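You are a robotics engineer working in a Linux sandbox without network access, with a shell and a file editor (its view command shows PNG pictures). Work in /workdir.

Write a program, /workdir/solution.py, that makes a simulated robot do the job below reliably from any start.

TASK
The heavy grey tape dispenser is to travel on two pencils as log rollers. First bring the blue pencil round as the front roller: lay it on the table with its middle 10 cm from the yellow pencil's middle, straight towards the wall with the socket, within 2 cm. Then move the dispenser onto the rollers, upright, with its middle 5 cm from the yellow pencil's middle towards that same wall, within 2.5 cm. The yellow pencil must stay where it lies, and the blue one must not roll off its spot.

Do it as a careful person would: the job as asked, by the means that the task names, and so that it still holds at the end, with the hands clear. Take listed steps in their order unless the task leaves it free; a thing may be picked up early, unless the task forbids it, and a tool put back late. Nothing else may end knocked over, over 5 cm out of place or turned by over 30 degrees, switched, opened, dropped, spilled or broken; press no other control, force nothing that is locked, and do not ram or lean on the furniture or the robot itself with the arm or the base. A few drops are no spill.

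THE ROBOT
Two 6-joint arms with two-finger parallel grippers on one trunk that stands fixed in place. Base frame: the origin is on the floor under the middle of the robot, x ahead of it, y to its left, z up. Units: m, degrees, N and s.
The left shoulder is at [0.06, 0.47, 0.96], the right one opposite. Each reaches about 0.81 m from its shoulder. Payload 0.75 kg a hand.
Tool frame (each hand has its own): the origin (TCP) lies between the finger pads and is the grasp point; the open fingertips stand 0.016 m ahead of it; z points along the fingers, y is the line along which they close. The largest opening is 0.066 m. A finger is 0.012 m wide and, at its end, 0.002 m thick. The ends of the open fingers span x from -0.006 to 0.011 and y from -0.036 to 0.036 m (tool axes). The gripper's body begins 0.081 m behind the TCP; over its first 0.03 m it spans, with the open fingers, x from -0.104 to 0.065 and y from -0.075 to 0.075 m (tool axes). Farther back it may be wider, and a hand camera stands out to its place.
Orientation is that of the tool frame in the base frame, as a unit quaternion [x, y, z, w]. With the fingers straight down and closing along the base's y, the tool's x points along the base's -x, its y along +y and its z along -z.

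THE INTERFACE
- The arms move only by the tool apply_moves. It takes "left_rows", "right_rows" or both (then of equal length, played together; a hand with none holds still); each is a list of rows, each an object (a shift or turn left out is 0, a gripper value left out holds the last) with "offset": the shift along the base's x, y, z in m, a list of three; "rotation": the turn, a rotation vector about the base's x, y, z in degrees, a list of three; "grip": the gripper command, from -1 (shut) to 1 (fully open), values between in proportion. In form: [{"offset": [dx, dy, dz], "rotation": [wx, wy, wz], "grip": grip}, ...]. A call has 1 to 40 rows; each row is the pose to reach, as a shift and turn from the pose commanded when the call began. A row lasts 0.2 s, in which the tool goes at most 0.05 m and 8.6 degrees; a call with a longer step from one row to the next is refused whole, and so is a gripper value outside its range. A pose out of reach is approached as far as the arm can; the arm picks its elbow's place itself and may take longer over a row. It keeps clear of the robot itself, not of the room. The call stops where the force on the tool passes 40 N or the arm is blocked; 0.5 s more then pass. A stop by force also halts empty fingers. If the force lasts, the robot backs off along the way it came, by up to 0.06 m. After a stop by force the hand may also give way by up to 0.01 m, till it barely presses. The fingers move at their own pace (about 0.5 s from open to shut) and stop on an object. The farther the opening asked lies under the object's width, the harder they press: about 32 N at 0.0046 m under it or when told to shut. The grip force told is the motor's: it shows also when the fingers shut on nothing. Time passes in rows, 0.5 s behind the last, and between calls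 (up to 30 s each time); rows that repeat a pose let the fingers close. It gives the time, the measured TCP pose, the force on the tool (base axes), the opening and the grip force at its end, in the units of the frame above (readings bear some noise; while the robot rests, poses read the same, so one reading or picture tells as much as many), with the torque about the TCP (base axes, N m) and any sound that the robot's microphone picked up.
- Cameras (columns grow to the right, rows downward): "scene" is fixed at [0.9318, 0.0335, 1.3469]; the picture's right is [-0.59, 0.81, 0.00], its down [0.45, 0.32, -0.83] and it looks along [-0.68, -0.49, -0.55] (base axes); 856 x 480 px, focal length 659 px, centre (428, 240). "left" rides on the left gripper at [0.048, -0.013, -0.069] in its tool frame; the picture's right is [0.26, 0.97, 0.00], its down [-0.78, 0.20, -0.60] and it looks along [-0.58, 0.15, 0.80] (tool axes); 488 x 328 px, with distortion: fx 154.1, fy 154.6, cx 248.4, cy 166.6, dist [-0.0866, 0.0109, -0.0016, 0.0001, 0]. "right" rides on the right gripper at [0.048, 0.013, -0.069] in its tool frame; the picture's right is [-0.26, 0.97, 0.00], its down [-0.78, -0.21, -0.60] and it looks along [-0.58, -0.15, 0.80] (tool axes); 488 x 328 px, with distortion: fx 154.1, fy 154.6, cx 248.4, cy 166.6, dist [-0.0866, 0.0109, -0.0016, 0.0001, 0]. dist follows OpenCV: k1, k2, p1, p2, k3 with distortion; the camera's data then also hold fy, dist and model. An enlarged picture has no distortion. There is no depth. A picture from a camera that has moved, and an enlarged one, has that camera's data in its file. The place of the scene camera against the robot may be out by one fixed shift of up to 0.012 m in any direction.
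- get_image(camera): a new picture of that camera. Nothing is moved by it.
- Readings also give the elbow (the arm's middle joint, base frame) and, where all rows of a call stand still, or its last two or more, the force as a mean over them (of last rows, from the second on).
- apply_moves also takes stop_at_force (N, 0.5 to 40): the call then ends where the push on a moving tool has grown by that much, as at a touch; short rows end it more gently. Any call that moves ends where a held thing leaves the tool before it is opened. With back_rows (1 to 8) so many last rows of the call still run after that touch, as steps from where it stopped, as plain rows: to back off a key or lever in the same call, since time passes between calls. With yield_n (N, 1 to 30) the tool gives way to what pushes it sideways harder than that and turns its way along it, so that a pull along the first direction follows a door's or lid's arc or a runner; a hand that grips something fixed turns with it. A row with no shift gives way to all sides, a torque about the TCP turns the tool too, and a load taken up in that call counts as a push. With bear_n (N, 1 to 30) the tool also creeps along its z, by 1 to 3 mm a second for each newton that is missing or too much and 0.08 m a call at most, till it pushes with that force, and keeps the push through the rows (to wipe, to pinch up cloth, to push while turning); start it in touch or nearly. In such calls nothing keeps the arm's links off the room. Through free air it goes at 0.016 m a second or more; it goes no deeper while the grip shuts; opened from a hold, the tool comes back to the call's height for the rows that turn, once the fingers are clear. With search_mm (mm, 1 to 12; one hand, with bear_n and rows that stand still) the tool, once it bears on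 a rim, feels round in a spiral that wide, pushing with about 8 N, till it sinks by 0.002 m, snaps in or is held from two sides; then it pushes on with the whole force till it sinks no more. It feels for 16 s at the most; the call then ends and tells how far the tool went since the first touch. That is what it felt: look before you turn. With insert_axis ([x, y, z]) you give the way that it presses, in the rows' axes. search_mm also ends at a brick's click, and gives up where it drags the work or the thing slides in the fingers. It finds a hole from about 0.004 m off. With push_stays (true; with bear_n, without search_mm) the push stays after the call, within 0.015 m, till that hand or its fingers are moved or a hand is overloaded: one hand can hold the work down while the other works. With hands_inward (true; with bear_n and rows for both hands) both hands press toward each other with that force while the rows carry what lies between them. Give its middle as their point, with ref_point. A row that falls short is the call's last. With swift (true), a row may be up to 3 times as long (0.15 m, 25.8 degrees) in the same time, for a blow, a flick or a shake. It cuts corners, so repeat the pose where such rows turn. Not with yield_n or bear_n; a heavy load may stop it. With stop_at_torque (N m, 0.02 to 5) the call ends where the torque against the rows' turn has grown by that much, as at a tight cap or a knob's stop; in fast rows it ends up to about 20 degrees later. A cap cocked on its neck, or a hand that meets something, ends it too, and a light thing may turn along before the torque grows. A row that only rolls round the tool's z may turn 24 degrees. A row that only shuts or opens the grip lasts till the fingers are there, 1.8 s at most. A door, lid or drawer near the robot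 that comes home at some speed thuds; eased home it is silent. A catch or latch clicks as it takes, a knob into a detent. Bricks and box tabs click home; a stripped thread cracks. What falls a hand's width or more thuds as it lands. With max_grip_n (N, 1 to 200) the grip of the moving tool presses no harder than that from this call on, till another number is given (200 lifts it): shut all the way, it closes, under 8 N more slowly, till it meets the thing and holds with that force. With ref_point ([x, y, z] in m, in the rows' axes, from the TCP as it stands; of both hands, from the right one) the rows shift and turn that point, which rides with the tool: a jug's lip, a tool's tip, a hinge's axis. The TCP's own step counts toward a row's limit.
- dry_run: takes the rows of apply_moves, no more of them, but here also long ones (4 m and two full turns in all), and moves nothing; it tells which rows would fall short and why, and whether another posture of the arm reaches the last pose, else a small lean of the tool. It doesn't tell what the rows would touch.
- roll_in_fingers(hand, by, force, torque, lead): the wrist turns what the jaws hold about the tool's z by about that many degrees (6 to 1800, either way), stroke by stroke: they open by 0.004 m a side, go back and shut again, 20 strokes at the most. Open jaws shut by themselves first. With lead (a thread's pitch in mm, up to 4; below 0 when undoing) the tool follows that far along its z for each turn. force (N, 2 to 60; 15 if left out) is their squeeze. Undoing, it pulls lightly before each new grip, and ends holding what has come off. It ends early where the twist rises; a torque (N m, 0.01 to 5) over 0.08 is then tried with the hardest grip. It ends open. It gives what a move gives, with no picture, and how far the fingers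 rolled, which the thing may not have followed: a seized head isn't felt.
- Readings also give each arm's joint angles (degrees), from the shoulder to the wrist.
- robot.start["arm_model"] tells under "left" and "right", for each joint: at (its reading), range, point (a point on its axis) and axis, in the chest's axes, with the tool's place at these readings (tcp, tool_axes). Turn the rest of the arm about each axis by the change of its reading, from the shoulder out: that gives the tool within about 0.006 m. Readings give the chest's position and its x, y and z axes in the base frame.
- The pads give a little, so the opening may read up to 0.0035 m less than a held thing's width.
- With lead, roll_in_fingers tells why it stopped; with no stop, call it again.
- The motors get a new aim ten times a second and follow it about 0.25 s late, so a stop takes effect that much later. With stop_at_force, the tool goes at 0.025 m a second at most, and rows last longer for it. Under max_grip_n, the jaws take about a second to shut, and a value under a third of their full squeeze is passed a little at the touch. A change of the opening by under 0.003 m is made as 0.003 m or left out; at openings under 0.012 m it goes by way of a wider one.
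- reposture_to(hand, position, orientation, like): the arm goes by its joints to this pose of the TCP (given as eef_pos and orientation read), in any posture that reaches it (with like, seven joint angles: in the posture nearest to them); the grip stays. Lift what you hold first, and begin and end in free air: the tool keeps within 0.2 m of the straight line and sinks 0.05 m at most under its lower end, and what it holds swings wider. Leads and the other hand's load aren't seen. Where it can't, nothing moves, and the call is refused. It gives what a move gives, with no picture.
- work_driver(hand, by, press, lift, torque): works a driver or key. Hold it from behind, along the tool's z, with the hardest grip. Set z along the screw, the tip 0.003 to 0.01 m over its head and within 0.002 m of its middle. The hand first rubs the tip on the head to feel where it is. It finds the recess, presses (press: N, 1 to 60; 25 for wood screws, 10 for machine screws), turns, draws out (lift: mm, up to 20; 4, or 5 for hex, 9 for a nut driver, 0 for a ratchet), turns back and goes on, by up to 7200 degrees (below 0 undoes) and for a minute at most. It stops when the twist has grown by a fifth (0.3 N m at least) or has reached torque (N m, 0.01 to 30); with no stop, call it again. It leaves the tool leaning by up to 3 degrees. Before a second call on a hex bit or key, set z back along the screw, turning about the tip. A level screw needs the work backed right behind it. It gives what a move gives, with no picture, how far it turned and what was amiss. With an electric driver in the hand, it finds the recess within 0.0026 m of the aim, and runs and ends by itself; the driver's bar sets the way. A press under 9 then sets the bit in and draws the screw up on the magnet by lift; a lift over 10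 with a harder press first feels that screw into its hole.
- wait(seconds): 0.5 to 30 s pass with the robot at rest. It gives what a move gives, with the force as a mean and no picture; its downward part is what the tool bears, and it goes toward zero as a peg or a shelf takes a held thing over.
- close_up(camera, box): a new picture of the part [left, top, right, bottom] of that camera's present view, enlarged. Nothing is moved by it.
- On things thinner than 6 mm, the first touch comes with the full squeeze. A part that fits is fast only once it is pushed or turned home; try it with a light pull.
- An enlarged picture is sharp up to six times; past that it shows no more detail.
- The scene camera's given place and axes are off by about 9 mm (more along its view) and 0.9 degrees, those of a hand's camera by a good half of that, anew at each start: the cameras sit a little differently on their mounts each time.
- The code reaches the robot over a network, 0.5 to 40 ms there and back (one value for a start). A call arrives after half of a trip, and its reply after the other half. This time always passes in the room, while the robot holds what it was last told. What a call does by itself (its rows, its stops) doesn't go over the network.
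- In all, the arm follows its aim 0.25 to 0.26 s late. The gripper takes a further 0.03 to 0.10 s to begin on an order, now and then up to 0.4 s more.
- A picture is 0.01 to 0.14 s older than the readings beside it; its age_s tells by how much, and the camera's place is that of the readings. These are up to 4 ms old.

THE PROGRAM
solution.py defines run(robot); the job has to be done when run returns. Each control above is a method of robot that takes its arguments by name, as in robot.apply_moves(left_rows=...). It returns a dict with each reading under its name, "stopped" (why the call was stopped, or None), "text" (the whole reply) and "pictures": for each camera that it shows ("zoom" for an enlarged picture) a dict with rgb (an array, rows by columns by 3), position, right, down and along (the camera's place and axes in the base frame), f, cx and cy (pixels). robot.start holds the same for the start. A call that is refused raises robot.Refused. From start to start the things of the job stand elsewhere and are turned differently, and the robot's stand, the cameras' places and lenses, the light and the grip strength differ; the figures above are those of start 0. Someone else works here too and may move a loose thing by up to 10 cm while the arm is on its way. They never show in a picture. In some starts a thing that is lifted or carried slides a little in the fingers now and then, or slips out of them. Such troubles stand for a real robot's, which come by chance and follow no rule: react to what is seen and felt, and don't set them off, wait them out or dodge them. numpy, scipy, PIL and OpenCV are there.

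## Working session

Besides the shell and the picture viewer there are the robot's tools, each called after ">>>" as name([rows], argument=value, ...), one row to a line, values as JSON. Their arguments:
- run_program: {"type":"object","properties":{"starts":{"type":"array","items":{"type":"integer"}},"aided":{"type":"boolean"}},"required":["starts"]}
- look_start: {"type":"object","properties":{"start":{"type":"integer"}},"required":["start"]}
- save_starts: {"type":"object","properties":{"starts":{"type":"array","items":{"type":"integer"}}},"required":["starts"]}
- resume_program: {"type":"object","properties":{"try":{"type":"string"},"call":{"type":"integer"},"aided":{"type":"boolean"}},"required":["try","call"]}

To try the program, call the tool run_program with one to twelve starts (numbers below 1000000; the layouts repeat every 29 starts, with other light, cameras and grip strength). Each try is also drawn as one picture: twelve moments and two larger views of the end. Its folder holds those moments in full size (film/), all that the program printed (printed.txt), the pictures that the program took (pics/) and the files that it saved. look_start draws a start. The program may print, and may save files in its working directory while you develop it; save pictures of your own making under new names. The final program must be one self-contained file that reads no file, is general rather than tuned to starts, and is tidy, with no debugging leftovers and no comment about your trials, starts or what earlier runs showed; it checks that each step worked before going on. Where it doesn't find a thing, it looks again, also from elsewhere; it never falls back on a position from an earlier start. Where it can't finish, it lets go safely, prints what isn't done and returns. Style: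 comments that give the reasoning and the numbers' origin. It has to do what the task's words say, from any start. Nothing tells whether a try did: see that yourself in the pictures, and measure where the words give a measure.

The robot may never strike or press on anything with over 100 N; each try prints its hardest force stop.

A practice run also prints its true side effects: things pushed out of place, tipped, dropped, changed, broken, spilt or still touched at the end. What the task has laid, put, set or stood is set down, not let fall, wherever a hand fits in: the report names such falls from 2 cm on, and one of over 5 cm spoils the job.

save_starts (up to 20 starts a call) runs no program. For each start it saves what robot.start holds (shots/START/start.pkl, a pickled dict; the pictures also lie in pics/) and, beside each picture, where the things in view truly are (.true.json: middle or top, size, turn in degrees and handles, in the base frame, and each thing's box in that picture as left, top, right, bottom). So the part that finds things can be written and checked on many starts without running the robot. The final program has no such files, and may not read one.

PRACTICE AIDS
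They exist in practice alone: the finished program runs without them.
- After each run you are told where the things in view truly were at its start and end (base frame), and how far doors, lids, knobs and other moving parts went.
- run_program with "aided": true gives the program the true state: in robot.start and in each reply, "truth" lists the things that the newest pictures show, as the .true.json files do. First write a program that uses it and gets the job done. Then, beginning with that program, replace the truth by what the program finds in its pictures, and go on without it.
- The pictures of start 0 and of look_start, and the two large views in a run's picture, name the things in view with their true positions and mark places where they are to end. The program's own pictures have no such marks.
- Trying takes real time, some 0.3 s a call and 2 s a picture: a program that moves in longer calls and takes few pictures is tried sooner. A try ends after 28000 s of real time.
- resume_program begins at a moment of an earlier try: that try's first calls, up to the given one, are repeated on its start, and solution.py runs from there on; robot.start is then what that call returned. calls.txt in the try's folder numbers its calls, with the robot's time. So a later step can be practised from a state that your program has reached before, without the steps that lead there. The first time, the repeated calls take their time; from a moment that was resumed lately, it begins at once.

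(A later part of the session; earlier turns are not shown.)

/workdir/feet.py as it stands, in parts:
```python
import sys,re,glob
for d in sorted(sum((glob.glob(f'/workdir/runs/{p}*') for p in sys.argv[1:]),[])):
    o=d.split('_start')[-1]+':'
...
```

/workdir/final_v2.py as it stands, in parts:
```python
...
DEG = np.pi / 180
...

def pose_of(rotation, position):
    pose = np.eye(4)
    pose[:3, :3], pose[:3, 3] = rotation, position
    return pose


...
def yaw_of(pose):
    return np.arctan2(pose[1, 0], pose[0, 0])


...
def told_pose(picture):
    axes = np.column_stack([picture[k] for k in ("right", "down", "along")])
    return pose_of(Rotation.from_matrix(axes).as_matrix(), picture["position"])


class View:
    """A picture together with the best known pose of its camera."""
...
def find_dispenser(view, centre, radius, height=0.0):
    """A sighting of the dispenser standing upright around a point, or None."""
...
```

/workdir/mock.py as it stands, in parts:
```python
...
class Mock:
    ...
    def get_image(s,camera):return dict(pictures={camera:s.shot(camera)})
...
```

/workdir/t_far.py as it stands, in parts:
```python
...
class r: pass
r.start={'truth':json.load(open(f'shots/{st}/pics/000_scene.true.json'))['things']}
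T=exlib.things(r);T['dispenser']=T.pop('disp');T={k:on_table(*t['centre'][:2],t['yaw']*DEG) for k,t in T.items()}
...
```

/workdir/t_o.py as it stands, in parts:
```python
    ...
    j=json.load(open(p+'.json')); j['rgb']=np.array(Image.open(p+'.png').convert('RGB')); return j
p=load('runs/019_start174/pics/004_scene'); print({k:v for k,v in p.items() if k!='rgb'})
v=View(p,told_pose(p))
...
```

```bash
cd /workdir && cat > /tmp/d33.py <<'E'
import sys,json,numpy as np,cv2
sys.path.insert(0,'/workdir')
from PIL import Image
import final_v2 as C
from final_v2 import *
D='/workdir/runs/026_start3033/pics/'
def load(n):
    p=json.load(open(D+n+'.json'));p['rgb']=np.array(Image.open(D+n+'.png').convert('RGB'));return p
tiles=[]
otd=C.trace_dispenser
def td(view,pose):
    r=otd(view,pose);print('   trace',pose[:2,3].round(3),round(yaw_of(pose)/DEG),None if r is None else (r.whole,len(r.points),np.ptp(r.points,axis=0).round(3)));return r
C.trace_dispenser=td
for n in ['000_scene','004_scene','007_zoom','008_zoom','028_zoom','029_zoom','033_zoom','034_zoom','039_zoom','040_zoom','046_zoom','050_zoom','057_zoom']:
    p=load(n);v=View(p,told_pose(p));print(n,p['rgb'].shape,p['position'])
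    s=C.find_dispenser(v,np.array([.331,.199,.76]),.12);print('   ->',None if s is None else s.whole)
    t=cv2.resize(p['rgb'],(400,280));cv2.putText(t,n,(5,20),0,.6,(255,0,0),2);tiles.append(t)
tiles=tiles[1:]
Image.fromarray(np.vstack([np.hstack(tiles[i:i+3]) for i in range(0,12,3)])).save('/tmp/m33.png')
E
python3 /tmp/d33.py
```

```text
000_scene (480, 856, 3) [-0.2013, -0.4442, 1.3306]
   trace [0.307 0.163] 0 None
   -> None
004_scene (480, 856, 3) [-0.2013, -0.4442, 1.3306]
   trace [0.304 0.163] 0 None
   -> None
007_zoom (480, 856, 3) [-0.2013, -0.4442, 1.3306]
   trace [0.304 0.16 ] 0 (np.False_, 21, array([0.146, 0.054, 0.055]))
   -> False
008_zoom (480, 856, 3) [-0.2013, -0.4442, 1.3306]
   trace [0.304 0.16 ] 0 (np.False_, 20, array([0.14 , 0.052, 0.038]))
   -> False
028_zoom (327, 488, 3) [0.3155, -0.0797, 1.0921]
   trace [0.322 0.199] 0 None
   -> None
029_zoom (480, 856, 3) [-0.2013, -0.4442, 1.3306]
   trace [0.304 0.16 ] 0 None
   -> None
033_zoom (327, 488, 3) [0.2936, 0.0569, 1.0819]
   -> None
034_zoom (480, 856, 3) [-0.2013, -0.4442, 1.3306]
   trace [0.304 0.16 ] 0 None
   -> None
039_zoom (327, 488, 3) [0.3147, -0.2282, 1.0941]
   -> None
040_zoom (480, 856, 3) [-0.2013, -0.4442, 1.3306]
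   trace [0.301 0.154] 8 None
   -> None
046_zoom (327, 488, 3) [0.2637, -0.0112, 1.0401]
   -> None
050_zoom (327, 488, 3) [0.3125, 0.1634, 1.1009]
   trace [0.325 0.184] 0 (np.True_, 113, array([0.145, 0.056, 0.044]))
   -> True
057_zoom (327, 488, 3) [0.3801, -0.2457, 1.023]
   trace [0.322 0.205] 0 (np.True_, 40, array([0.149, 0.051, 0.047]))
   -> True
```

View /tmp/m33.png

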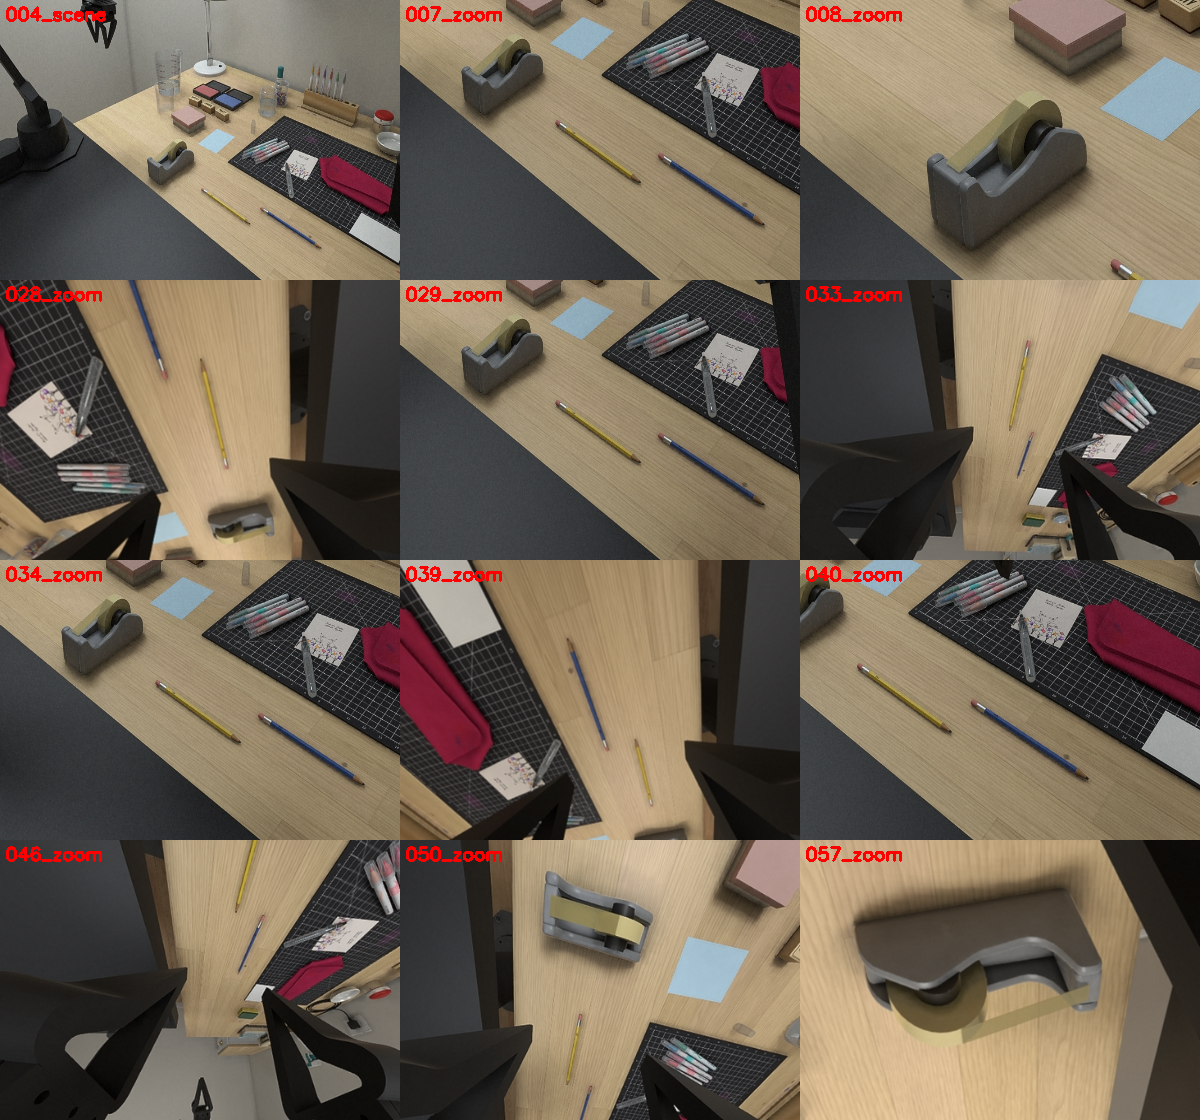

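>>> run_program(starts=[3036,3037,3038,3039,3040,3042,3043,3044,3045,3074,3103,3132])

```text
start 3036: the program ran to its end; ended at 147 s after 163 calls; force stops 0; side effects: none; picture: runs/027_start3036/film.png
truly, at the start (base frame, m): pencil middle [0.405, -0.2, 0.764], turned -90.0 degrees; table front strip top [0.325, -0.22, 0.76], turned -90.0 degrees; tape dispenser middle [0.375, 0.129, 0.796], turned 0.0 degrees; pencil middle [0.312, -0.074, 0.764], turned -90.0 degrees; water brush middle [0.514, -0.169, 0.772], turned 147.0 degrees; brush head middle [0.57, -0.128, 0.772], turned 151.0 degrees; pen cap middle [0.546, -0.05, 0.771], turned -103.0 degrees; blue card middle [0.535, 0.135, 0.76], its own corners [[0.476, 0.172, 0.76], [0.481, 0.09, 0.76], [0.594, 0.098, 0.76], [0.589, 0.18, 0.76]], 100% lying open; pen cap middle [0.556, -0.039, 0.771], turned 74.0 degrees; pen cap middle [0.536, -0.004, 0.771], turned -105.0 degrees; pen cap middle [0.56, -0.025, 0.771], turned -95.0 degrees; flamingo card middle [0.619, -0.148, 0.765], its own corners [[0.557, -0.115, 0.765], [0.568, -0.197, 0.765], [0.68, -0.181, 0.765], [0.669, -0.1, 0.765]], 100% lying open; blank white card middle [0.517, -0.416, 0.765], its own corners [[0.475, -0.472, 0.765], [0.557, -0.473, 0.765], [0.559, -0.36, 0.765], [0.477, -0.359, 0.765]], 100% lying open; pen cap middle [0.553, 0.004, 0.771], turned 72.0 degrees; gift box lid middle [0.535, 0.28, 0.788], turned -94.0 degrees; melon brush pen middle [0.599, -0.064, 0.77], turned -103.0 degrees
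truly, at the end (base frame, m): pencil middle [0.413, -0.072, 0.764], turned -91.0 degrees; table front strip top [0.325, -0.22, 0.76], turned -90.0 degrees; tape dispenser middle [0.362, -0.074, 0.803], turned -1.0 degrees; pencil middle [0.313, -0.075, 0.764], turned -90.0 degrees; tumbler middle [0.54, 0.42, 0.806], turned -90.0 degrees; blank white card middle [0.517, -0.416, 0.765], its own corners [[0.475, -0.472, 0.765], [0.557, -0.473, 0.765], [0.559, -0.36, 0.765], [0.477, -0.359, 0.765]], 100% lying open; sponge middle [0.53, -0.575, 0.776]; gift box lid middle [0.535, 0.28, 0.788], turned -94.0 degrees
Done.

start 3037: the program ran to its end; ended at 136 s after 158 calls; force stops 0; side effects: none; picture: runs/027_start3037/film.png
truly, at the start (base frame, m): pencil middle [0.396, -0.122, 0.764], turned -90.0 degrees; table front strip top [0.325, -0.17, 0.76], turned -90.0 degrees; tape dispenser middle [0.351, 0.165, 0.796], turned 0.0 degrees; pencil middle [0.323, -0.035, 0.764], turned -90.0 degrees; blue card middle [0.535, 0.185, 0.76], its own corners [[0.476, 0.222, 0.76], [0.481, 0.14, 0.76], [0.594, 0.148, 0.76], [0.589, 0.23, 0.76]], 100% lying open; pen cap middle [0.536, 0.046, 0.771], turned -105.0 degrees; pen cap middle [0.553, 0.054, 0.771], turned 72.0 degrees; pen cap middle [0.56, 0.025, 0.771], turned -95.0 degrees; pen cap middle [0.546, 0.0, 0.771], turned -103.0 degrees; pen cap middle [0.556, 0.011, 0.771], turned 74.0 degrees; gift box lid middle [0.535, 0.33, 0.788], turned -94.0 degrees; harbour brush pen middle [0.588, 0.03, 0.77], turned -105.0 degrees; gift box middle [0.535, 0.33, 0.776], turned -94.0 degrees; lagoon brush pen middle [0.606, 0.037, 0.77], turned 72.0 degrees; water brush middle [0.514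, -0.119, 0.772], turned 147.0 degrees; foxglove brush pen middle [0.613, 0.01, 0.77], turned -95.0 degrees
truly, at the end (base frame, m): pencil middle [0.424, -0.034, 0.764], turned -90.0 degrees; table front strip top [0.325, -0.17, 0.76], turned -90.0 degrees; tape dispenser middle [0.378, -0.034, 0.803], turned -1.0 degrees; pencil middle [0.324, -0.036, 0.764], turned -90.0 degrees; tumbler middle [0.54, 0.47, 0.806], turned -90.0 degrees; sponge middle [0.53, -0.525, 0.776]; gift box lid middle [0.535, 0.33, 0.788], turned -94.0 degrees; blank white card middle [0.517, -0.366, 0.765], its own corners [[0.475, -0.422, 0.765], [0.557, -0.423, 0.765], [0.559, -0.31, 0.765], [0.477, -0.309, 0.765]], 100% lying open; measuring jug middle [0.67, 0.58, 0.832], turned 10.0 degrees
Done.

start 3038: the program ran to its end; ended at 177 s after 204 calls; force stops 0; side effects: none; picture: runs/027_start3038/film.png
truly, at the start (base frame, m): pencil middle [0.398, -0.133, 0.764], turned -90.0 degrees; table front strip top [0.325, -0.12, 0.76], turned -90.0 degrees; tape dispenser middle [0.384, 0.159, 0.796], turned 0.0 degrees; pencil middle [0.327, 0.024, 0.764], turned -90.0 degrees; water brush middle [0.514, -0.069, 0.772], turned 147.0 degrees; pen cap middle [0.536, 0.096, 0.771], turned -105.0 degrees; pen cap middle [0.553, 0.104, 0.771], turned 72.0 degrees; pen cap middle [0.546, 0.05, 0.771], turned -103.0 degrees; pen cap middle [0.56, 0.075, 0.771], turned -95.0 degrees; pen cap middle [0.556, 0.061, 0.771], turned 74.0 degrees; blue card middle [0.535, 0.235, 0.76], its own corners [[0.476, 0.272, 0.76], [0.481, 0.19, 0.76], [0.594, 0.198, 0.76], [0.589, 0.28, 0.76]], 100% lying open; brush head middle [0.57, -0.028, 0.772], turned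 151.0 degrees; harbour brush pen middle [0.588, 0.08, 0.77], turned -105.0 degrees; blank white card middle [0.517, -0.316, 0.765], its own corners [[0.475, -0.372, 0.765], [0.557, -0.373, 0.765], [0.559, -0.26, 0.765], [0.477, -0.259, 0.765]], 100% lying open; lagoon brush pen middle [0.606, 0.088, 0.77], turned 72.0 degrees; flamingo card middle [0.619, -0.048, 0.765], its own corners [[0.557, -0.015, 0.765], [0.568, -0.096, 0.765], [0.68, -0.081, 0.765], [0.669, 0.0, 0.765]], 100% lying open
truly, at the end (base frame, m): pencil middle [0.424, 0.025, 0.764], turned -90.0 degrees; table front strip top [0.325, -0.12, 0.76], turned -90.0 degrees; tape dispenser middle [0.381, 0.023, 0.803], turned 0.0 degrees; pencil middle [0.328, 0.024, 0.764], turned -90.0 degrees; tumbler middle [0.54, 0.52, 0.806], turned -90.0 degrees; gift box lid middle [0.535, 0.38, 0.788], turned -94.0 degrees; sponge middle [0.53, -0.475, 0.776]; gift box middle [0.535, 0.38, 0.776], turned -94.0 degrees; blank white card middle [0.517, -0.316, 0.765], its own corners [[0.475, -0.372, 0.765], [0.557, -0.373, 0.765], [0.559, -0.26, 0.765], [0.477, -0.259, 0.765]], 100% lying open
Setback: a finger came down on the dispenser
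Setback: a finger came down on the dispenser
Done.

start 3039: the program ran to its end; ended at 216 s after 207 calls; force stops 0; side effects: none; picture: runs/027_start3039/film.png
truly, at the start (base frame, m): pencil middle [0.455, -0.186, 0.764], turned -90.0 degrees; table front strip top [0.375, -0.22, 0.76], turned -90.0 degrees; tape dispenser middle [0.324, 0.118, 0.796], turned 0.0 degrees; pencil middle [0.373, -0.073, 0.764], turned -90.0 degrees; blue card middle [0.585, 0.135, 0.76], its own corners [[0.526, 0.172, 0.76], [0.531, 0.09, 0.76], [0.644, 0.098, 0.76], [0.639, 0.18, 0.76]], 100% lying open; pen cap middle [0.586, -0.004, 0.771], turned -105.0 degrees; pen cap middle [0.603, 0.004, 0.771], turned 72.0 degrees; pen cap middle [0.61, -0.025, 0.771], turned -95.0 degrees; pen cap middle [0.596, -0.05, 0.771], turned -103.0 degrees; water brush middle [0.564, -0.169, 0.772], turned 147.0 degrees; pen cap middle [0.606, -0.039, 0.771], turned 74.0 degrees; gift box lid middle [0.585, 0.28, 0.788], turned -94.0 degrees; gift box middle [0.585, 0.28, 0.776], turned -94.0 degrees; harbour brush pen middle [0.638, -0.02, 0.77], turned -105.0 degrees; lagoon brush pen middle [0.656, -0.012, 0.77], turned 72.0 degrees; blank white card middle [0.567, -0.416, 0.765], its own corners [[0.525, -0.472, 0.765], [0.607, -0.473, 0.765], [0.609, -0.36, 0.765], [0.527, -0.359, 0.765]], 100% lying open
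truly, at the end (base frame, m): pencil middle [0.473, -0.071, 0.764], turned -91.0 degrees; table front strip top [0.375, -0.22, 0.76], turned -90.0 degrees; tape dispenser middle [0.43, -0.071, 0.803], turned -6.0 degrees; pencil middle [0.375, -0.074, 0.764], turned -90.0 degrees; tumbler middle [0.59, 0.42, 0.806], turned -90.0 degrees; blank white card middle [0.567, -0.416, 0.765], its own corners [[0.525, -0.472, 0.765], [0.607, -0.473, 0.765], [0.609, -0.36, 0.765], [0.527, -0.359, 0.765]], 100% lying open; sponge middle [0.58, -0.575, 0.776]; gift box lid middle [0.585, 0.28, 0.788], turned -94.0 degrees
Setback: the dispenser has been moved
Done.

start 3040: the program ran to its end; ended at 136 s after 159 calls; force stops 0; side effects: none; picture: runs/027_start3040/film.png
truly, at the start (base frame, m): pencil middle [0.424, -0.167, 0.764], turned -90.0 degrees; table front strip top [0.325, -0.17, 0.76], turned -90.0 degrees; tape dispenser middle [0.366, 0.195, 0.796], turned 0.0 degrees; pencil middle [0.328, -0.012, 0.764], turned -90.0 degrees; blue card middle [0.535, 0.185, 0.76], its own corners [[0.476, 0.222, 0.76], [0.481, 0.14, 0.76], [0.594, 0.148, 0.76], [0.589, 0.23, 0.76]], 100% lying open; pen cap middle [0.536, 0.046, 0.771], turned -105.0 degrees; gift box lid middle [0.535, 0.33, 0.788], turned -94.0 degrees; water brush middle [0.514, -0.119, 0.772], turned 147.0 degrees; gift box middle [0.535, 0.33, 0.776], turned -94.0 degrees; pen cap middle [0.56, 0.025, 0.771], turned -95.0 degrees; pen cap middle [0.556, 0.011, 0.771], turned 74.0 degrees; pen cap middle [0.546, 0.0, 0.771], turned -103.0 degrees; harbour brush pen middle [0.588, 0.03, 0.77], turned -105.0 degrees; brush head middle [0.57, -0.078, 0.772], turned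 151.0 degrees; rubber stamp middle [0.655, 0.26, 0.772], turned -96.0 degrees; foxglove brush pen middle [0.613, 0.01, 0.77], turned -95.0 degrees
truly, at the end (base frame, m): pencil middle [0.43, -0.013, 0.764], turned -91.0 degrees; table front strip top [0.325, -0.17, 0.76], turned -90.0 degrees; tape dispenser middle [0.382, -0.013, 0.803], turned 0.0 degrees; pencil middle [0.329, -0.013, 0.764], turned -90.0 degrees; tumbler middle [0.54, 0.47, 0.806], turned -90.0 degrees; sponge middle [0.53, -0.525, 0.776]; gift box lid middle [0.535, 0.33, 0.788], turned -94.0 degrees; blank white card middle [0.517, -0.366, 0.765], its own corners [[0.475, -0.422, 0.765], [0.557, -0.423, 0.765], [0.559, -0.31, 0.765], [0.477, -0.309, 0.765]], 100% lying open; gift box middle [0.535, 0.33, 0.776], turned -94.0 degrees
Done.

start 3042: the program ran to its end; ended at 262 s after 258 calls; force stops 1, the hardest at 40 N; side effects: none; picture: runs/027_start3042/film.png
truly, at the start (base frame, m): pencil middle [0.4, -0.148, 0.764], turned -90.0 degrees; table front strip top [0.325, -0.17, 0.76], turned -90.0 degrees; tape dispenser middle [0.328, 0.159, 0.796], turned 0.0 degrees; pencil middle [0.315, -0.019, 0.764], turned -90.0 degrees; water brush middle [0.514, -0.119, 0.772], turned 147.0 degrees; blue card middle [0.535, 0.185, 0.76], its own corners [[0.476, 0.222, 0.76], [0.481, 0.14, 0.76], [0.594, 0.148, 0.76], [0.589, 0.23, 0.76]], 100% lying open; pen cap middle [0.536, 0.046, 0.771], turned -105.0 degrees; brush head middle [0.57, -0.078, 0.772], turned 151.0 degrees; pen cap middle [0.553, 0.054, 0.771], turned 72.0 degrees; gift box lid middle [0.535, 0.33, 0.788], turned -94.0 degrees; gift box middle [0.535, 0.33, 0.776], turned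 -94.0 degrees; pen cap middle [0.56, 0.025, 0.771], turned -95.0 degrees; pen cap middle [0.546, 0.0, 0.771], turned -103.0 degrees; pen cap middle [0.556, 0.011, 0.771], turned 74.0 degrees; flamingo card middle [0.619, -0.098, 0.765], its own corners [[0.557, -0.065, 0.765], [0.568, -0.147, 0.765], [0.68, -0.131, 0.765], [0.669, -0.05, 0.765]], 100% lying open; harbour brush pen middle [0.588, 0.03, 0.77], turned -105.0 degrees
truly, at the end (base frame, m): pencil middle [0.418, -0.019, 0.764], turned -91.0 degrees; table front strip top [0.325, -0.17, 0.76], turned -90.0 degrees; tape dispenser middle [0.371, -0.025, 0.803], turned -1.0 degrees; pencil middle [0.304, -0.027, 0.764], turned -92.0 degrees; tumbler middle [0.54, 0.47, 0.806], turned -90.0 degrees; sponge middle [0.53, -0.525, 0.776]; gift box lid middle [0.535, 0.33, 0.788], turned -94.0 degrees; blank white card middle [0.517, -0.366, 0.765], its own corners [[0.475, -0.422, 0.765], [0.557, -0.423, 0.765], [0.559, -0.31, 0.765], [0.477, -0.309, 0.765]], 100% lying open; gift box middle [0.535, 0.33, 0.776], turned -94.0 degrees; measuring jug middle [0.67, 0.58, 0.832], turned 10.0 degrees
Setback: the dispenser has been moved
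Setback: the dispenser has slid in the fingers
Setback: the left arm stopped: stopped in row 3 (left hand): the force on the tool passed its limit at 40 N (the readings are from after the stop); the commanded pose is now the measured one
Done.

start 3043: the program ran to its end; ended at 165 s after 185 calls; force stops 0; side effects: none; picture: runs/027_start3043/film.png
truly, at the start (base frame, m): pencil middle [0.447, -0.183, 0.764], turned -90.0 degrees; table front strip top [0.375, -0.22, 0.76], turned -90.0 degrees; tape dispenser middle [0.351, 0.159, 0.796], turned 0.0 degrees; pencil middle [0.356, -0.087, 0.764], turned -90.0 degrees; water brush middle [0.564, -0.169, 0.772], turned 147.0 degrees; blank white card middle [0.567, -0.416, 0.765], its own corners [[0.525, -0.472, 0.765], [0.607, -0.473, 0.765], [0.609, -0.36, 0.765], [0.527, -0.359, 0.765]], 100% lying open; brush head middle [0.62, -0.128, 0.772], turned 151.0 degrees; terry cloth middle [0.694, -0.318, 0.772], its own corners [[0.706, -0.223, 0.768], [0.679, -0.369, 0.768], [0.681, -0.452, 0.772], [0.654, -0.241, 0.781]], 52% lying open; flamingo card middle [0.669, -0.148, 0.765], its own corners [[0.607, -0.115, 0.765], [0.618, -0.197, 0.765], [0.73, -0.181, 0.765], [0.719, -0.1, 0.765]], 100% lying open; pen cap middle [0.596, -0.05, 0.771], turned -103.0 degrees; glass craft mat middle [0.7, -0.221, 0.762], turned -90.0 degrees; pen cap middle [0.606, -0.039, 0.771], turned 74.0 degrees; pen cap middle [0.61, -0.025, 0.771], turned -95.0 degrees; melon brush pen middle [0.649, -0.064, 0.77], turned -103.0 degrees; pen cap middle [0.586, -0.004, 0.771], turned -105.0 degrees; rosehip brush pen middle [0.659, -0.053, 0.77], turned 74.0 degrees
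truly, at the end (base frame, m): pencil middle [0.456, -0.086, 0.764], turned -89.0 degrees; table front strip top [0.375, -0.22, 0.76], turned -90.0 degrees; tape dispenser middle [0.41, -0.085, 0.803], turned -7.0 degrees; pencil middle [0.357, -0.087, 0.764], turned -90.0 degrees; tumbler middle [0.59, 0.42, 0.806], turned -90.0 degrees; blank white card middle [0.567, -0.416, 0.765], its own corners [[0.525, -0.472, 0.765], [0.607, -0.473, 0.765], [0.609, -0.36, 0.765], [0.527, -0.359, 0.765]], 100% lying open; sponge middle [0.58, -0.575, 0.776]; gift box lid middle [0.585, 0.28, 0.788], turned -94.0 degrees
Done.

start 3044: the program ran to its end; ended at 146 s after 171 calls; force stops 0; side effects: none; picture: runs/027_start3044/film.png
truly, at the start (base frame, m): pencil middle [0.399, -0.115, 0.764], turned -90.0 degrees; table front strip top [0.325, -0.17, 0.76], turned -90.0 degrees; tape dispenser middle [0.397, 0.202, 0.796], turned 0.0 degrees; pencil middle [0.322, -0.032, 0.764], turned -90.0 degrees; water brush middle [0.514, -0.119, 0.772], turned 147.0 degrees; brush head middle [0.57, -0.078, 0.772], turned 151.0 degrees; pen cap middle [0.536, 0.046, 0.771], turned -105.0 degrees; blue card middle [0.535, 0.185, 0.76], its own corners [[0.476, 0.222, 0.76], [0.481, 0.14, 0.76], [0.594, 0.148, 0.76], [0.589, 0.23, 0.76]], 100% lying open; blank white card middle [0.517, -0.366, 0.765], its own corners [[0.475, -0.422, 0.765], [0.557, -0.423, 0.765], [0.559, -0.31, 0.765], [0.477, -0.309, 0.765]], 100% lying open; pen cap middle [0.546, 0.0, 0.771], turned -103.0 degrees; pen cap middle [0.553, 0.054, 0.771], turned 72.0 degrees; pen cap middle [0.556, 0.011, 0.771], turned 74.0 degrees; flamingo card middle [0.619, -0.098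, 0.765], its own corners [[0.557, -0.065, 0.765], [0.568, -0.147, 0.765], [0.68, -0.131, 0.765], [0.669, -0.05, 0.765]], 100% lying open; pen cap middle [0.56, 0.025, 0.771], turned -95.0 degrees; glass craft mat middle [0.65, -0.171, 0.762], turned -90.0 degrees; melon brush pen middle [0.599, -0.014, 0.77], turned -103.0 degrees
truly, at the end (base frame, m): pencil middle [0.421, -0.035, 0.764], turned -89.0 degrees; table front strip top [0.325, -0.17, 0.76], turned -90.0 degrees; tape dispenser middle [0.373, -0.036, 0.803], turned -1.0 degrees; pencil middle [0.323, -0.032, 0.764], turned -90.0 degrees; tumbler middle [0.54, 0.47, 0.806], turned -90.0 degrees; sponge middle [0.53, -0.525, 0.776]; blank white card middle [0.517, -0.366, 0.765], its own corners [[0.475, -0.422, 0.765], [0.557, -0.423, 0.765], [0.559, -0.31, 0.765], [0.477, -0.309, 0.765]], 100% lying open; gift box lid middle [0.535, 0.33, 0.788], turned -94.0 degrees; gift box middle [0.535, 0.33, 0.776], turned -94.0 degrees
Done.

start 3045: the program ran to its end; ended at 244 s after 246 calls; force stops 0; side effects: none; picture: runs/027_start3045/film.png
truly, at the start (base frame, m): pencil middle [0.42, -0.776, 0.764], turned -135.0 degrees; table front strip top [0.392, -0.704, 0.76], turned -135.0 degrees; tape dispenser middle [0.689, -0.421, 0.796], turned -45.0 degrees; pencil middle [0.507, -0.575, 0.764], turned -135.0 degrees
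truly, at the end (base frame, m): pencil middle [0.577, -0.645, 0.764], turned -136.0 degrees; table front strip top [0.392, -0.704, 0.76], turned -135.0 degrees; tape dispenser middle [0.544, -0.612, 0.803], turned -44.0 degrees; pencil middle [0.508, -0.576, 0.764], turned -135.0 degrees
Setback: the dispenser has been moved
Done.

start 3074: the program ran to its end; ended at 291 s after 250 calls; force stops 0; side effects: none; picture: runs/027_start3074/film.png
truly, at the start (base frame, m): pencil middle [0.42, -0.776, 0.764], turned -135.0 degrees; table front strip top [0.392, -0.704, 0.76], turned -135.0 degrees; tape dispenser middle [0.689, -0.421, 0.796], turned -45.0 degrees; pencil middle [0.507, -0.575, 0.764], turned -135.0 degrees
truly, at the end (base frame, m): pencil middle [0.578, -0.64, 0.764], turned -136.0 degrees; table front strip top [0.392, -0.704, 0.76], turned -135.0 degrees; tape dispenser middle [0.545, -0.61, 0.803], turned -44.0 degrees; pencil middle [0.508, -0.575, 0.764], turned -135.0 degrees
Done.

start 3103: the program ran to its end; ended at 180 s after 188 calls; force stops 0; side effects: none; picture: runs/027_start3103/film.png
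truly, at the start (base frame, m): pencil middle [0.42, -0.776, 0.764], turned -135.0 degrees; table front strip top [0.392, -0.704, 0.76], turned -135.0 degrees; tape dispenser middle [0.689, -0.421, 0.796], turned -45.0 degrees; pencil middle [0.507, -0.575, 0.764], turned -135.0 degrees
truly, at the end (base frame, m): pencil middle [0.571, -0.648, 0.764], turned -135.0 degrees; table front strip top [0.392, -0.704, 0.76], turned -135.0 degrees; tape dispenser middle [0.544, -0.612, 0.803], turned -44.0 degrees; pencil middle [0.508, -0.576, 0.764], turned -135.0 degrees
Done.

start 3132: the program ran to its end; ended at 172 s after 182 calls; force stops 0; side effects: none; picture: runs/027_start3132/film.png
truly, at the start (base frame, m): pencil middle [0.42, -0.776, 0.764], turned -135.0 degrees; table front strip top [0.392, -0.704, 0.76], turned -135.0 degrees; tape dispenser middle [0.689, -0.421, 0.796], turned -45.0 degrees; pencil middle [0.507, -0.575, 0.764], turned -135.0 degrees
truly, at the end (base frame, m): pencil middle [0.578, -0.643, 0.764], turned -135.0 degrees; table front strip top [0.392, -0.704, 0.76], turned -135.0 degrees; tape dispenser middle [0.545, -0.612, 0.803], turned -44.0 degrees; pencil middle [0.508, -0.576, 0.764], turned -135.0 degrees
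Done.
```

View /workdir/runs/027_start3042/film.png

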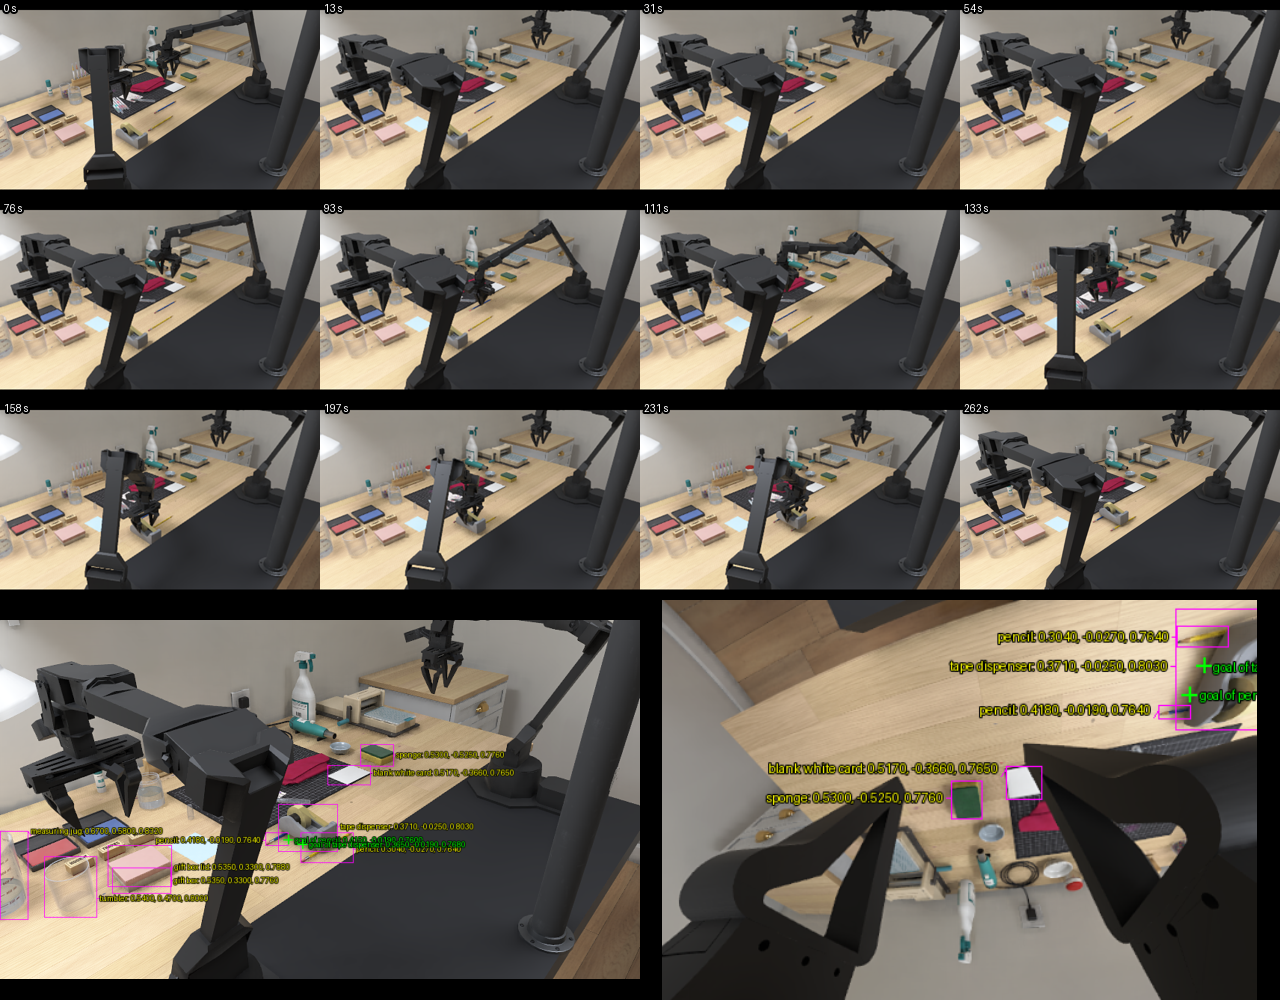

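```bash
cd /workdir && sed -n 60,260p runs/027_start3042/calls.txt | awk '{printf "%s:%s:%s%s ", $1,$2,substr($4,1,2),(NF>4?"!":"")}'; echo; ls runs/027_start3042/pics | grep "left.png" | tr '\n' ' '; echo; grep -v "s apply_moves$\|s get_image$\|s close_up$" runs/027_start3042/calls.txt
```

```text
60:82.1:ge 61:82.2:cl 62:84.2:ap 63:85.1:ap 64:86.0:ap 65:87.0:ap 66:87.9:ap 67:88.9:ap 68:90.4:ap 69:91.7:ap 70:93.3:ap 71:94.8:ap 72:96.4:ap 73:97.9:ap 74:99.3:ap 75:100.2:ap 76:101.2:ap 77:102.1:ap 78:103.0:ap 79:104.0:ap 80:105.5:ap 81:106.9:ap 82:108.4:ap 83:109.8:ap 84:111.1:ap 85:112.2:ap 86:112.3:ge 87:112.3:cl 88:112.4:cl 89:112.5:cl 90:112.5:cl 91:112.8:cl 92:117.9:ap 93:121.4:ap 94:121.5:ge 95:121.5:cl 96:121.6:cl 97:121.7:cl 98:123.9:ap 99:123.9:ge 100:123.9:cl 101:126.1:ap 102:126.1:cl 103:128.2:ap 104:129.7:ap 105:131.1:ap 106:131.1:cl 107:131.2:cl 108:131.3:cl 109:133.0:ap 110:133.0:cl 111:133.1:cl 112:133.2:cl 113:133.2:cl 114:135.5:ap 115:135.5:cl 116:137.5:ap 117:137.5:cl 118:139.3:ap 119:139.3:cl 120:141.3:ap 121:143.1:ap 122:144.4:ap 123:145.5:ap 124:146.9:ap 125:148.4:ap 126:148.4:ge 127:149.4:ap 128:150.8:ap 129:150.8:ge 130:152.3:ap 131:152.4:ge 132:153.5:ap 133:154.5:ap 134:155.4:ap 135:156.3:ap 136:157.9:ap 137:159.2:ap 138:160.6:ap 139:161.9:ap 140:163.3:ap 141:164.4:ap 142:164.4:cl 143:164.5:cl 144:164.6:cl 145:166.4:ap 146:166.4:cl 147:166.5:cl 148:166.5:cl 149:166.6:cl 150:168.9:ap 151:169.0:cl 152:171.0:ap 153:171.0:cl 154:172.6:ap 155:172.7:cl 156:174.4:ap 157:176.0:ap 158:177.2:ap 159:178.5:ap 160:179.6:ap 161:181.2:ap 162:181.2:ge 163:182.2:ap 164:183.5:ap 165:183.5:ge 166:184.5:ap 167:184.5:ge 168:185.7:ap 169:185.7:ge 170:186.9:ap 171:186.9:ge 172:188.1:ap 173:188.1:ge 174:189.3:ap 175:189.3:ge 176:190.5:ap 177:190.5:ge 178:191.7:ap 179:191.7:ge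 180:192.8:ap 181:192.9:ge 182:194.1:ap 183:194.1:ge 184:195.2:ap 185:195.3:ge 186:196.8:ap 187:198.0:ap 188:198.9:ap 189:199.9:ap 190:200.8:ap 191:202.3:ap 192:203.7:ap 193:205.2:ap 194:206.6:ap 195:207.9:ap 196:208.9:ap 197:208.9:cl 198:209.1:cl 199:209.1:cl 200:210.8:ap 201:210.8:cl 202:210.9:cl 203:211.0:cl 204:213.3:ap 205:213.3:cl 206:215.3:ap 207:215.3:cl 208:217.3:ap 209:217.3:cl 210:219.2:ap 211:220.9:ap 212:222.1:ap 213:223.4:ap 214:224.7:ap 215:226.3:ap 216:226.3:ge 217:227.2:ap 218:228.6:ap 219:228.6:ge 220:229.8:ap 221:229.8:ge 222:230.8:ap 223:230.8:ge 224:232.0:ap 225:232.0:ge 226:233.2:ap 227:233.2:ge 228:234.4:ap 229:234.4:ge 230:235.6:ap 231:235.6:ge 232:236.5:ap 233:236.6:ge 234:237.7:ap 235:237.8:ge 236:238.9:ap 237:238.9:ge 238:240.1:ap 239:240.1:ge 240:241.3:ap 241:242.2:ap 242:243.2:ap 243:244.1:ap 244:245.1:ap 245:246.0:ap 246:246.9:ap 247:248.6:ap 248:249.9:ap 249:251.3:ap 250:252.6:ap 251:254.0:ap 252:255.5:ap 253:255.6:cl 254:255.7:cl 255:255.9:cl 256:261.5:ap 257:261.5:cl 258:261.6:cl 
000_left.png 113_left.png 118_left.png 148_left.png 152_left.png 154_left.png 188_left.png 191_left.png 193_left.png 196_left.png 198_left.png 200_left.png 202_left.png 204_left.png 206_left.png 208_left.png 210_left.png 212_left.png 246_left.png 249_left.png 251_left.png 254_left.png 256_left.png 258_left.png 260_left.png 262_left.png 264_left.png 266_left.png 268_left.png 270_left.png 
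```

```bash
cd /workdir && cat > /tmp/m42.py <<'E'
import json,numpy as np,cv2,glob,os
from PIL import Image
D='/workdir/runs/027_start3042/pics/'
names=['188_left','191_left','196_left','202_left','206_left','208_left','210_left','212_left']
z=sorted(os.path.basename(f)[:-4] for f in glob.glob(D+'*zoom.png') if 212<int(os.path.basename(f)[:3])<246)
print(z)
names+=z[:3]+['246_left']
T=[]
for n in names:
    t=cv2.resize(np.array(Image.open(D+n+'.png').convert('RGB')),(400,270));cv2.putText(t,n,(5,20),0,.6,(255,0,0),2);T.append(t)
for f in sorted(glob.glob(D+'*_left.json')):
    j=json.load(open(f));print(os.path.basename(f),j['position'],j['along'])
Image.fromarray(np.vstack([np.hstack(T[i:i+3]) for i in range(0,12,3)])).save('/tmp/m42.png')
E
python3 /tmp/m42.py
```

```text
['226_zoom', '227_zoom', '228_zoom', '230_zoom', '231_zoom', '232_zoom', '234_zoom', '236_zoom', '238_zoom']
000_left.json [0.3381, 0.1472, 1.0144] [0.5677, 0.1586, -0.8078]
113_left.json [0.2862, 0.1347, 1.0256] [0.5809, 0.1528, -0.7996]
118_left.json [0.253, 0.1389, 0.9676] [0.7024, 0.1262, -0.7005]
148_left.json [0.2415, 0.0872, 0.8507] [0.6554, 0.0772, -0.7514]
152_left.json [0.2433, 0.0862, 0.8623] [0.6636, 0.0792, -0.744]
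154_left.json [0.2428, 0.0834, 0.8747] [0.6703, 0.0782, -0.738]
188_left.json [0.2445, 0.0796, 0.8516] [0.6665, 0.0714, -0.7421]
191_left.json [0.2439, 0.079, 0.864] [0.659, 0.0813, -0.7477]
193_left.json [0.2429, 0.0791, 0.8695] [0.6697, 0.072, -0.7391]
196_left.json [0.2459, 0.0725, 0.8764] [0.6638, 0.0776, -0.7438]
198_left.json [0.2513, 0.0674, 0.8689] [0.6649, 0.0849, -0.7421]
200_left.json [0.2532, 0.0596, 0.8703] [0.6576, 0.0891, -0.7481]
202_left.json [0.2567, 0.0556, 0.8678] [0.6675, 0.0861, -0.7396]
204_left.json [0.2592, 0.0474, 0.8687] [0.6601, 0.0883, -0.7459]
206_left.json [0.2641, 0.0414, 0.869] [0.6644, 0.0972, -0.741]
208_left.json [0.265, 0.0346, 0.8684] [0.6609, 0.0977, -0.7441]
210_left.json [0.2692, 0.0286, 0.8687] [0.6599, 0.1031, -0.7442]
212_left.json [0.2734, 0.0223, 0.8696] [0.6641, 0.1003, -0.7409]
246_left.json [0.2605, 0.0156, 0.85] [0.7583, 0.0815, -0.6467]
249_left.json [0.2611, 0.0138, 0.8564] [0.7532, 0.0823, -0.6525]
251_left.json [0.257, 0.0134, 0.8616] [0.8019, 0.0643, -0.5941]
254_left.json [0.2591, 0.0068, 0.8683] [0.7947, 0.0825, -0.6013]
256_left.json [0.2625, 0.0021, 0.8588] [0.7942, 0.0833, -0.6019]
258_left.json [0.2669, -0.0052, 0.8595] [0.7937, 0.0942, -0.6009]
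260_left.json [0.2689, -0.0092, 0.8582] [0.7946, 0.0897, -0.6005]
262_left.json [0.2749, -0.0186, 0.8596] [0.7952, 0.0949, -0.5989]
264_left.json [0.2752, -0.0237, 0.8584] [0.7954, 0.1056, -0.5968]
266_left.json [0.2809, -0.0299, 0.8594] [0.7926, 0.1084, -0.6001]
268_left.json [0.2837, -0.0356, 0.8592] [0.792, 0.1115, -0.6003]
270_left.json [0.2868, -0.0419, 0.8584] [0.7944, 0.1092, -0.5974]
```

View /tmp/m42.png

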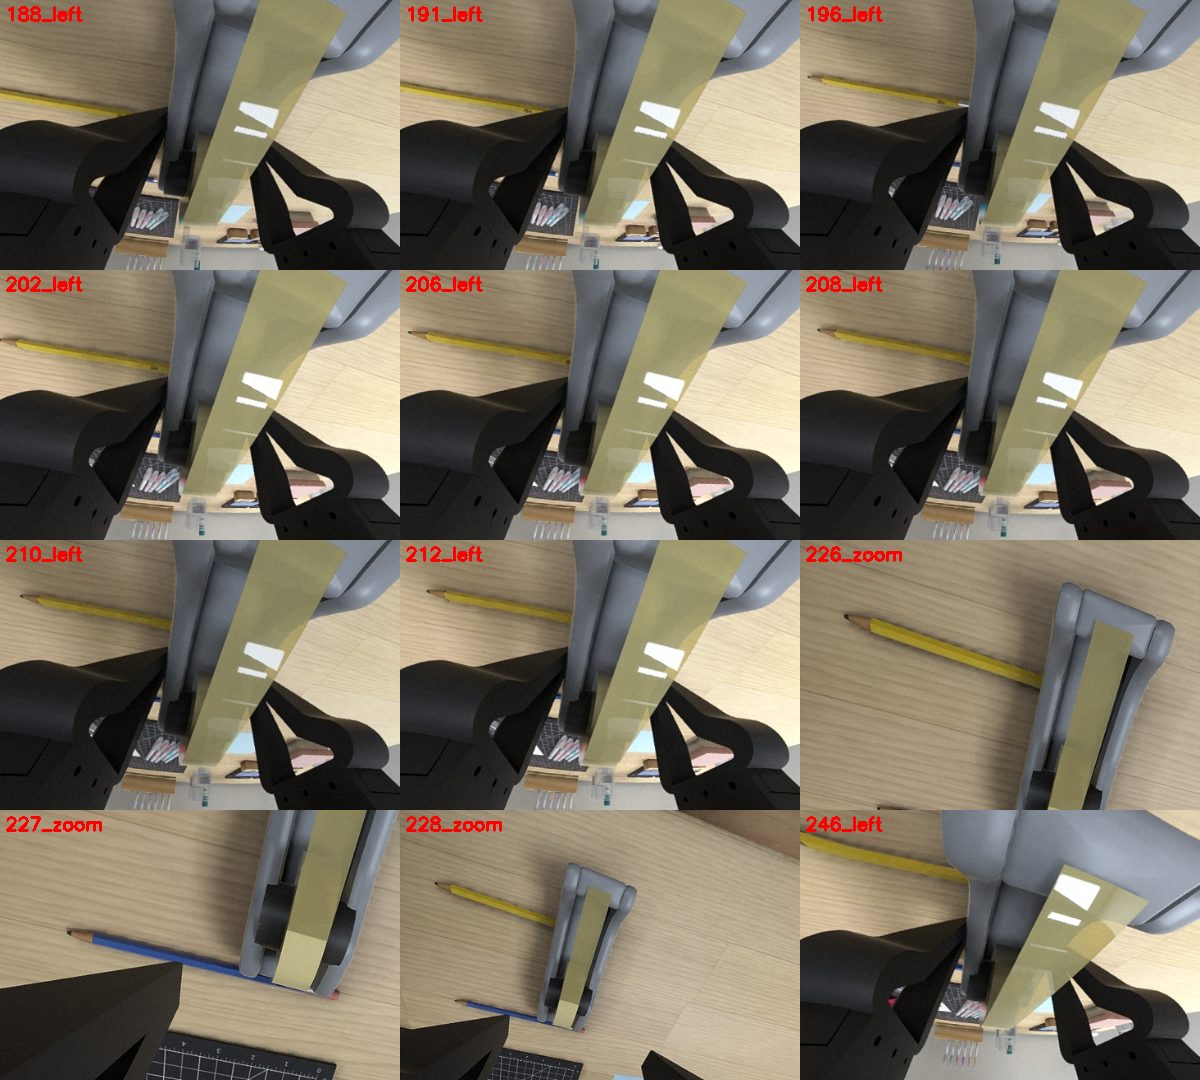

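```bash
cd /workdir && cat > solution.py <<'E'
def run(robot):
    s = robot.start
    print({k: s[k] for k in s if k.startswith('left_') and k != 'left_elbow'}, s.get('stopped'))
    print([l for l in s['text'].split('\n') if 'sound' in l or 'heard' in l])
    seen = {}
    for c in ('scene', 'left', 'right'):
        for t in robot.get_image(camera=c).get('truth', []):
            if t['name'] in ('pencil', 'tape dispenser'):
                seen[t['name'], round(t['centre'][0], 2)] = (t['name'], t['centre'], t['yaw'], t.get('tilt'))
    print(list(seen.values()))
E
```

```text
(no output)
```

>>> resume_program(try="027_start3042", call=184, aided=true)

```text
start 3042: the program ran to its end; ended at 195 s after 3 calls; force stops 0; side effects: tape dispenser is still touched; picture: runs/028_start3042/film.png
truly, at the start (base frame, m): pencil middle [0.4, -0.148, 0.764], turned -90.0 degrees; table front strip top [0.325, -0.17, 0.76], turned -90.0 degrees; tape dispenser middle [0.328, 0.159, 0.796], turned 0.0 degrees; pencil middle [0.315, -0.019, 0.764], turned -90.0 degrees; water brush middle [0.514, -0.119, 0.772], turned 147.0 degrees; blue card middle [0.535, 0.185, 0.76], its own corners [[0.476, 0.222, 0.76], [0.481, 0.14, 0.76], [0.594, 0.148, 0.76], [0.589, 0.23, 0.76]], 100% lying open; pen cap middle [0.536, 0.046, 0.771], turned -105.0 degrees; brush head middle [0.57, -0.078, 0.772], turned 151.0 degrees; pen cap middle [0.553, 0.054, 0.771], turned 72.0 degrees; gift box lid middle [0.535, 0.33, 0.788], turned -94.0 degrees; gift box middle [0.535, 0.33, 0.776], turned -94.0 degrees; pen cap middle [0.56, 0.025, 0.771], turned -95.0 degrees; pen cap middle [0.546, 0.0, 0.771], turned -103.0 degrees; pen cap middle [0.556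, 0.011, 0.771], turned 74.0 degrees; flamingo card middle [0.619, -0.098, 0.765], its own corners [[0.557, -0.065, 0.765], [0.568, -0.147, 0.765], [0.68, -0.131, 0.765], [0.669, -0.05, 0.765]], 100% lying open; harbour brush pen middle [0.588, 0.03, 0.77], turned -105.0 degrees
truly, at the end (base frame, m): pencil middle [0.414, -0.018, 0.764], turned -90.0 degrees; table front strip top [0.325, -0.17, 0.76], turned -90.0 degrees; tape dispenser middle [0.334, 0.041, 0.814], turned -2.0 degrees; pencil middle [0.315, -0.021, 0.764], turned -90.0 degrees; pen cap middle [0.546, 0.0, 0.771], turned -103.0 degrees; pen cap middle [0.556, 0.011, 0.771], turned 74.0 degrees; pen cap middle [0.56, 0.025, 0.771], turned -95.0 degrees; water brush middle [0.514, -0.119, 0.772], turned 147.0 degrees; blue card middle [0.535, 0.185, 0.76], its own corners [[0.476, 0.222, 0.76], [0.481, 0.14, 0.76], [0.594, 0.148, 0.76], [0.589, 0.23, 0.76]], 100% lying open; brush head middle [0.57, -0.078, 0.772], turned 151.0 degrees; harbour brush pen middle [0.588, 0.03, 0.77], turned -105.0 degrees; melon brush pen middle [0.599, -0.014, 0.77], turned -103.0 degrees; lagoon brush pen middle [0.606, 0.037, 0.77], turned 72.0 degrees; rosehip brush pen middle [0.609, -0.003, 0.77], turned 74.0 degrees; foxglove brush pen middle [0.613, 0.01, 0.77], turned -95.0 degrees; flamingo card middle [0.619, -0.098, 0.765], its own corners [[0.557, -0.065, 0.765], [0.568, -0.147, 0.765], [0.68, -0.131, 0.765], [0.669, -0.05, 0.765]], 100% lying open
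{'left_eef_pos': [0.3287, 0.0303, 0.8051], 'left_orientation': [0.025, 0.998, -0.014, 0.052], 'left_ft_force': [-9.4, 18.4, -2.6], 'left_torque': [-0.26, -0.06, 0.09], 'left_gripper_width': 0.0578, 'left_finger_force': 24.6, 'left_joint angles': [60.2, 40.0, 0.0, 79.5, -5.1, 56.2, 60.0]} None
[]
[('pencil', [0.414, -0.018, 0.764], -90.0, 9), ('tape dispenser', [0.334, 0.041, 0.814], -2.0, 1), ('pencil', [0.315, -0.021, 0.764], -90.0, 0)]
```

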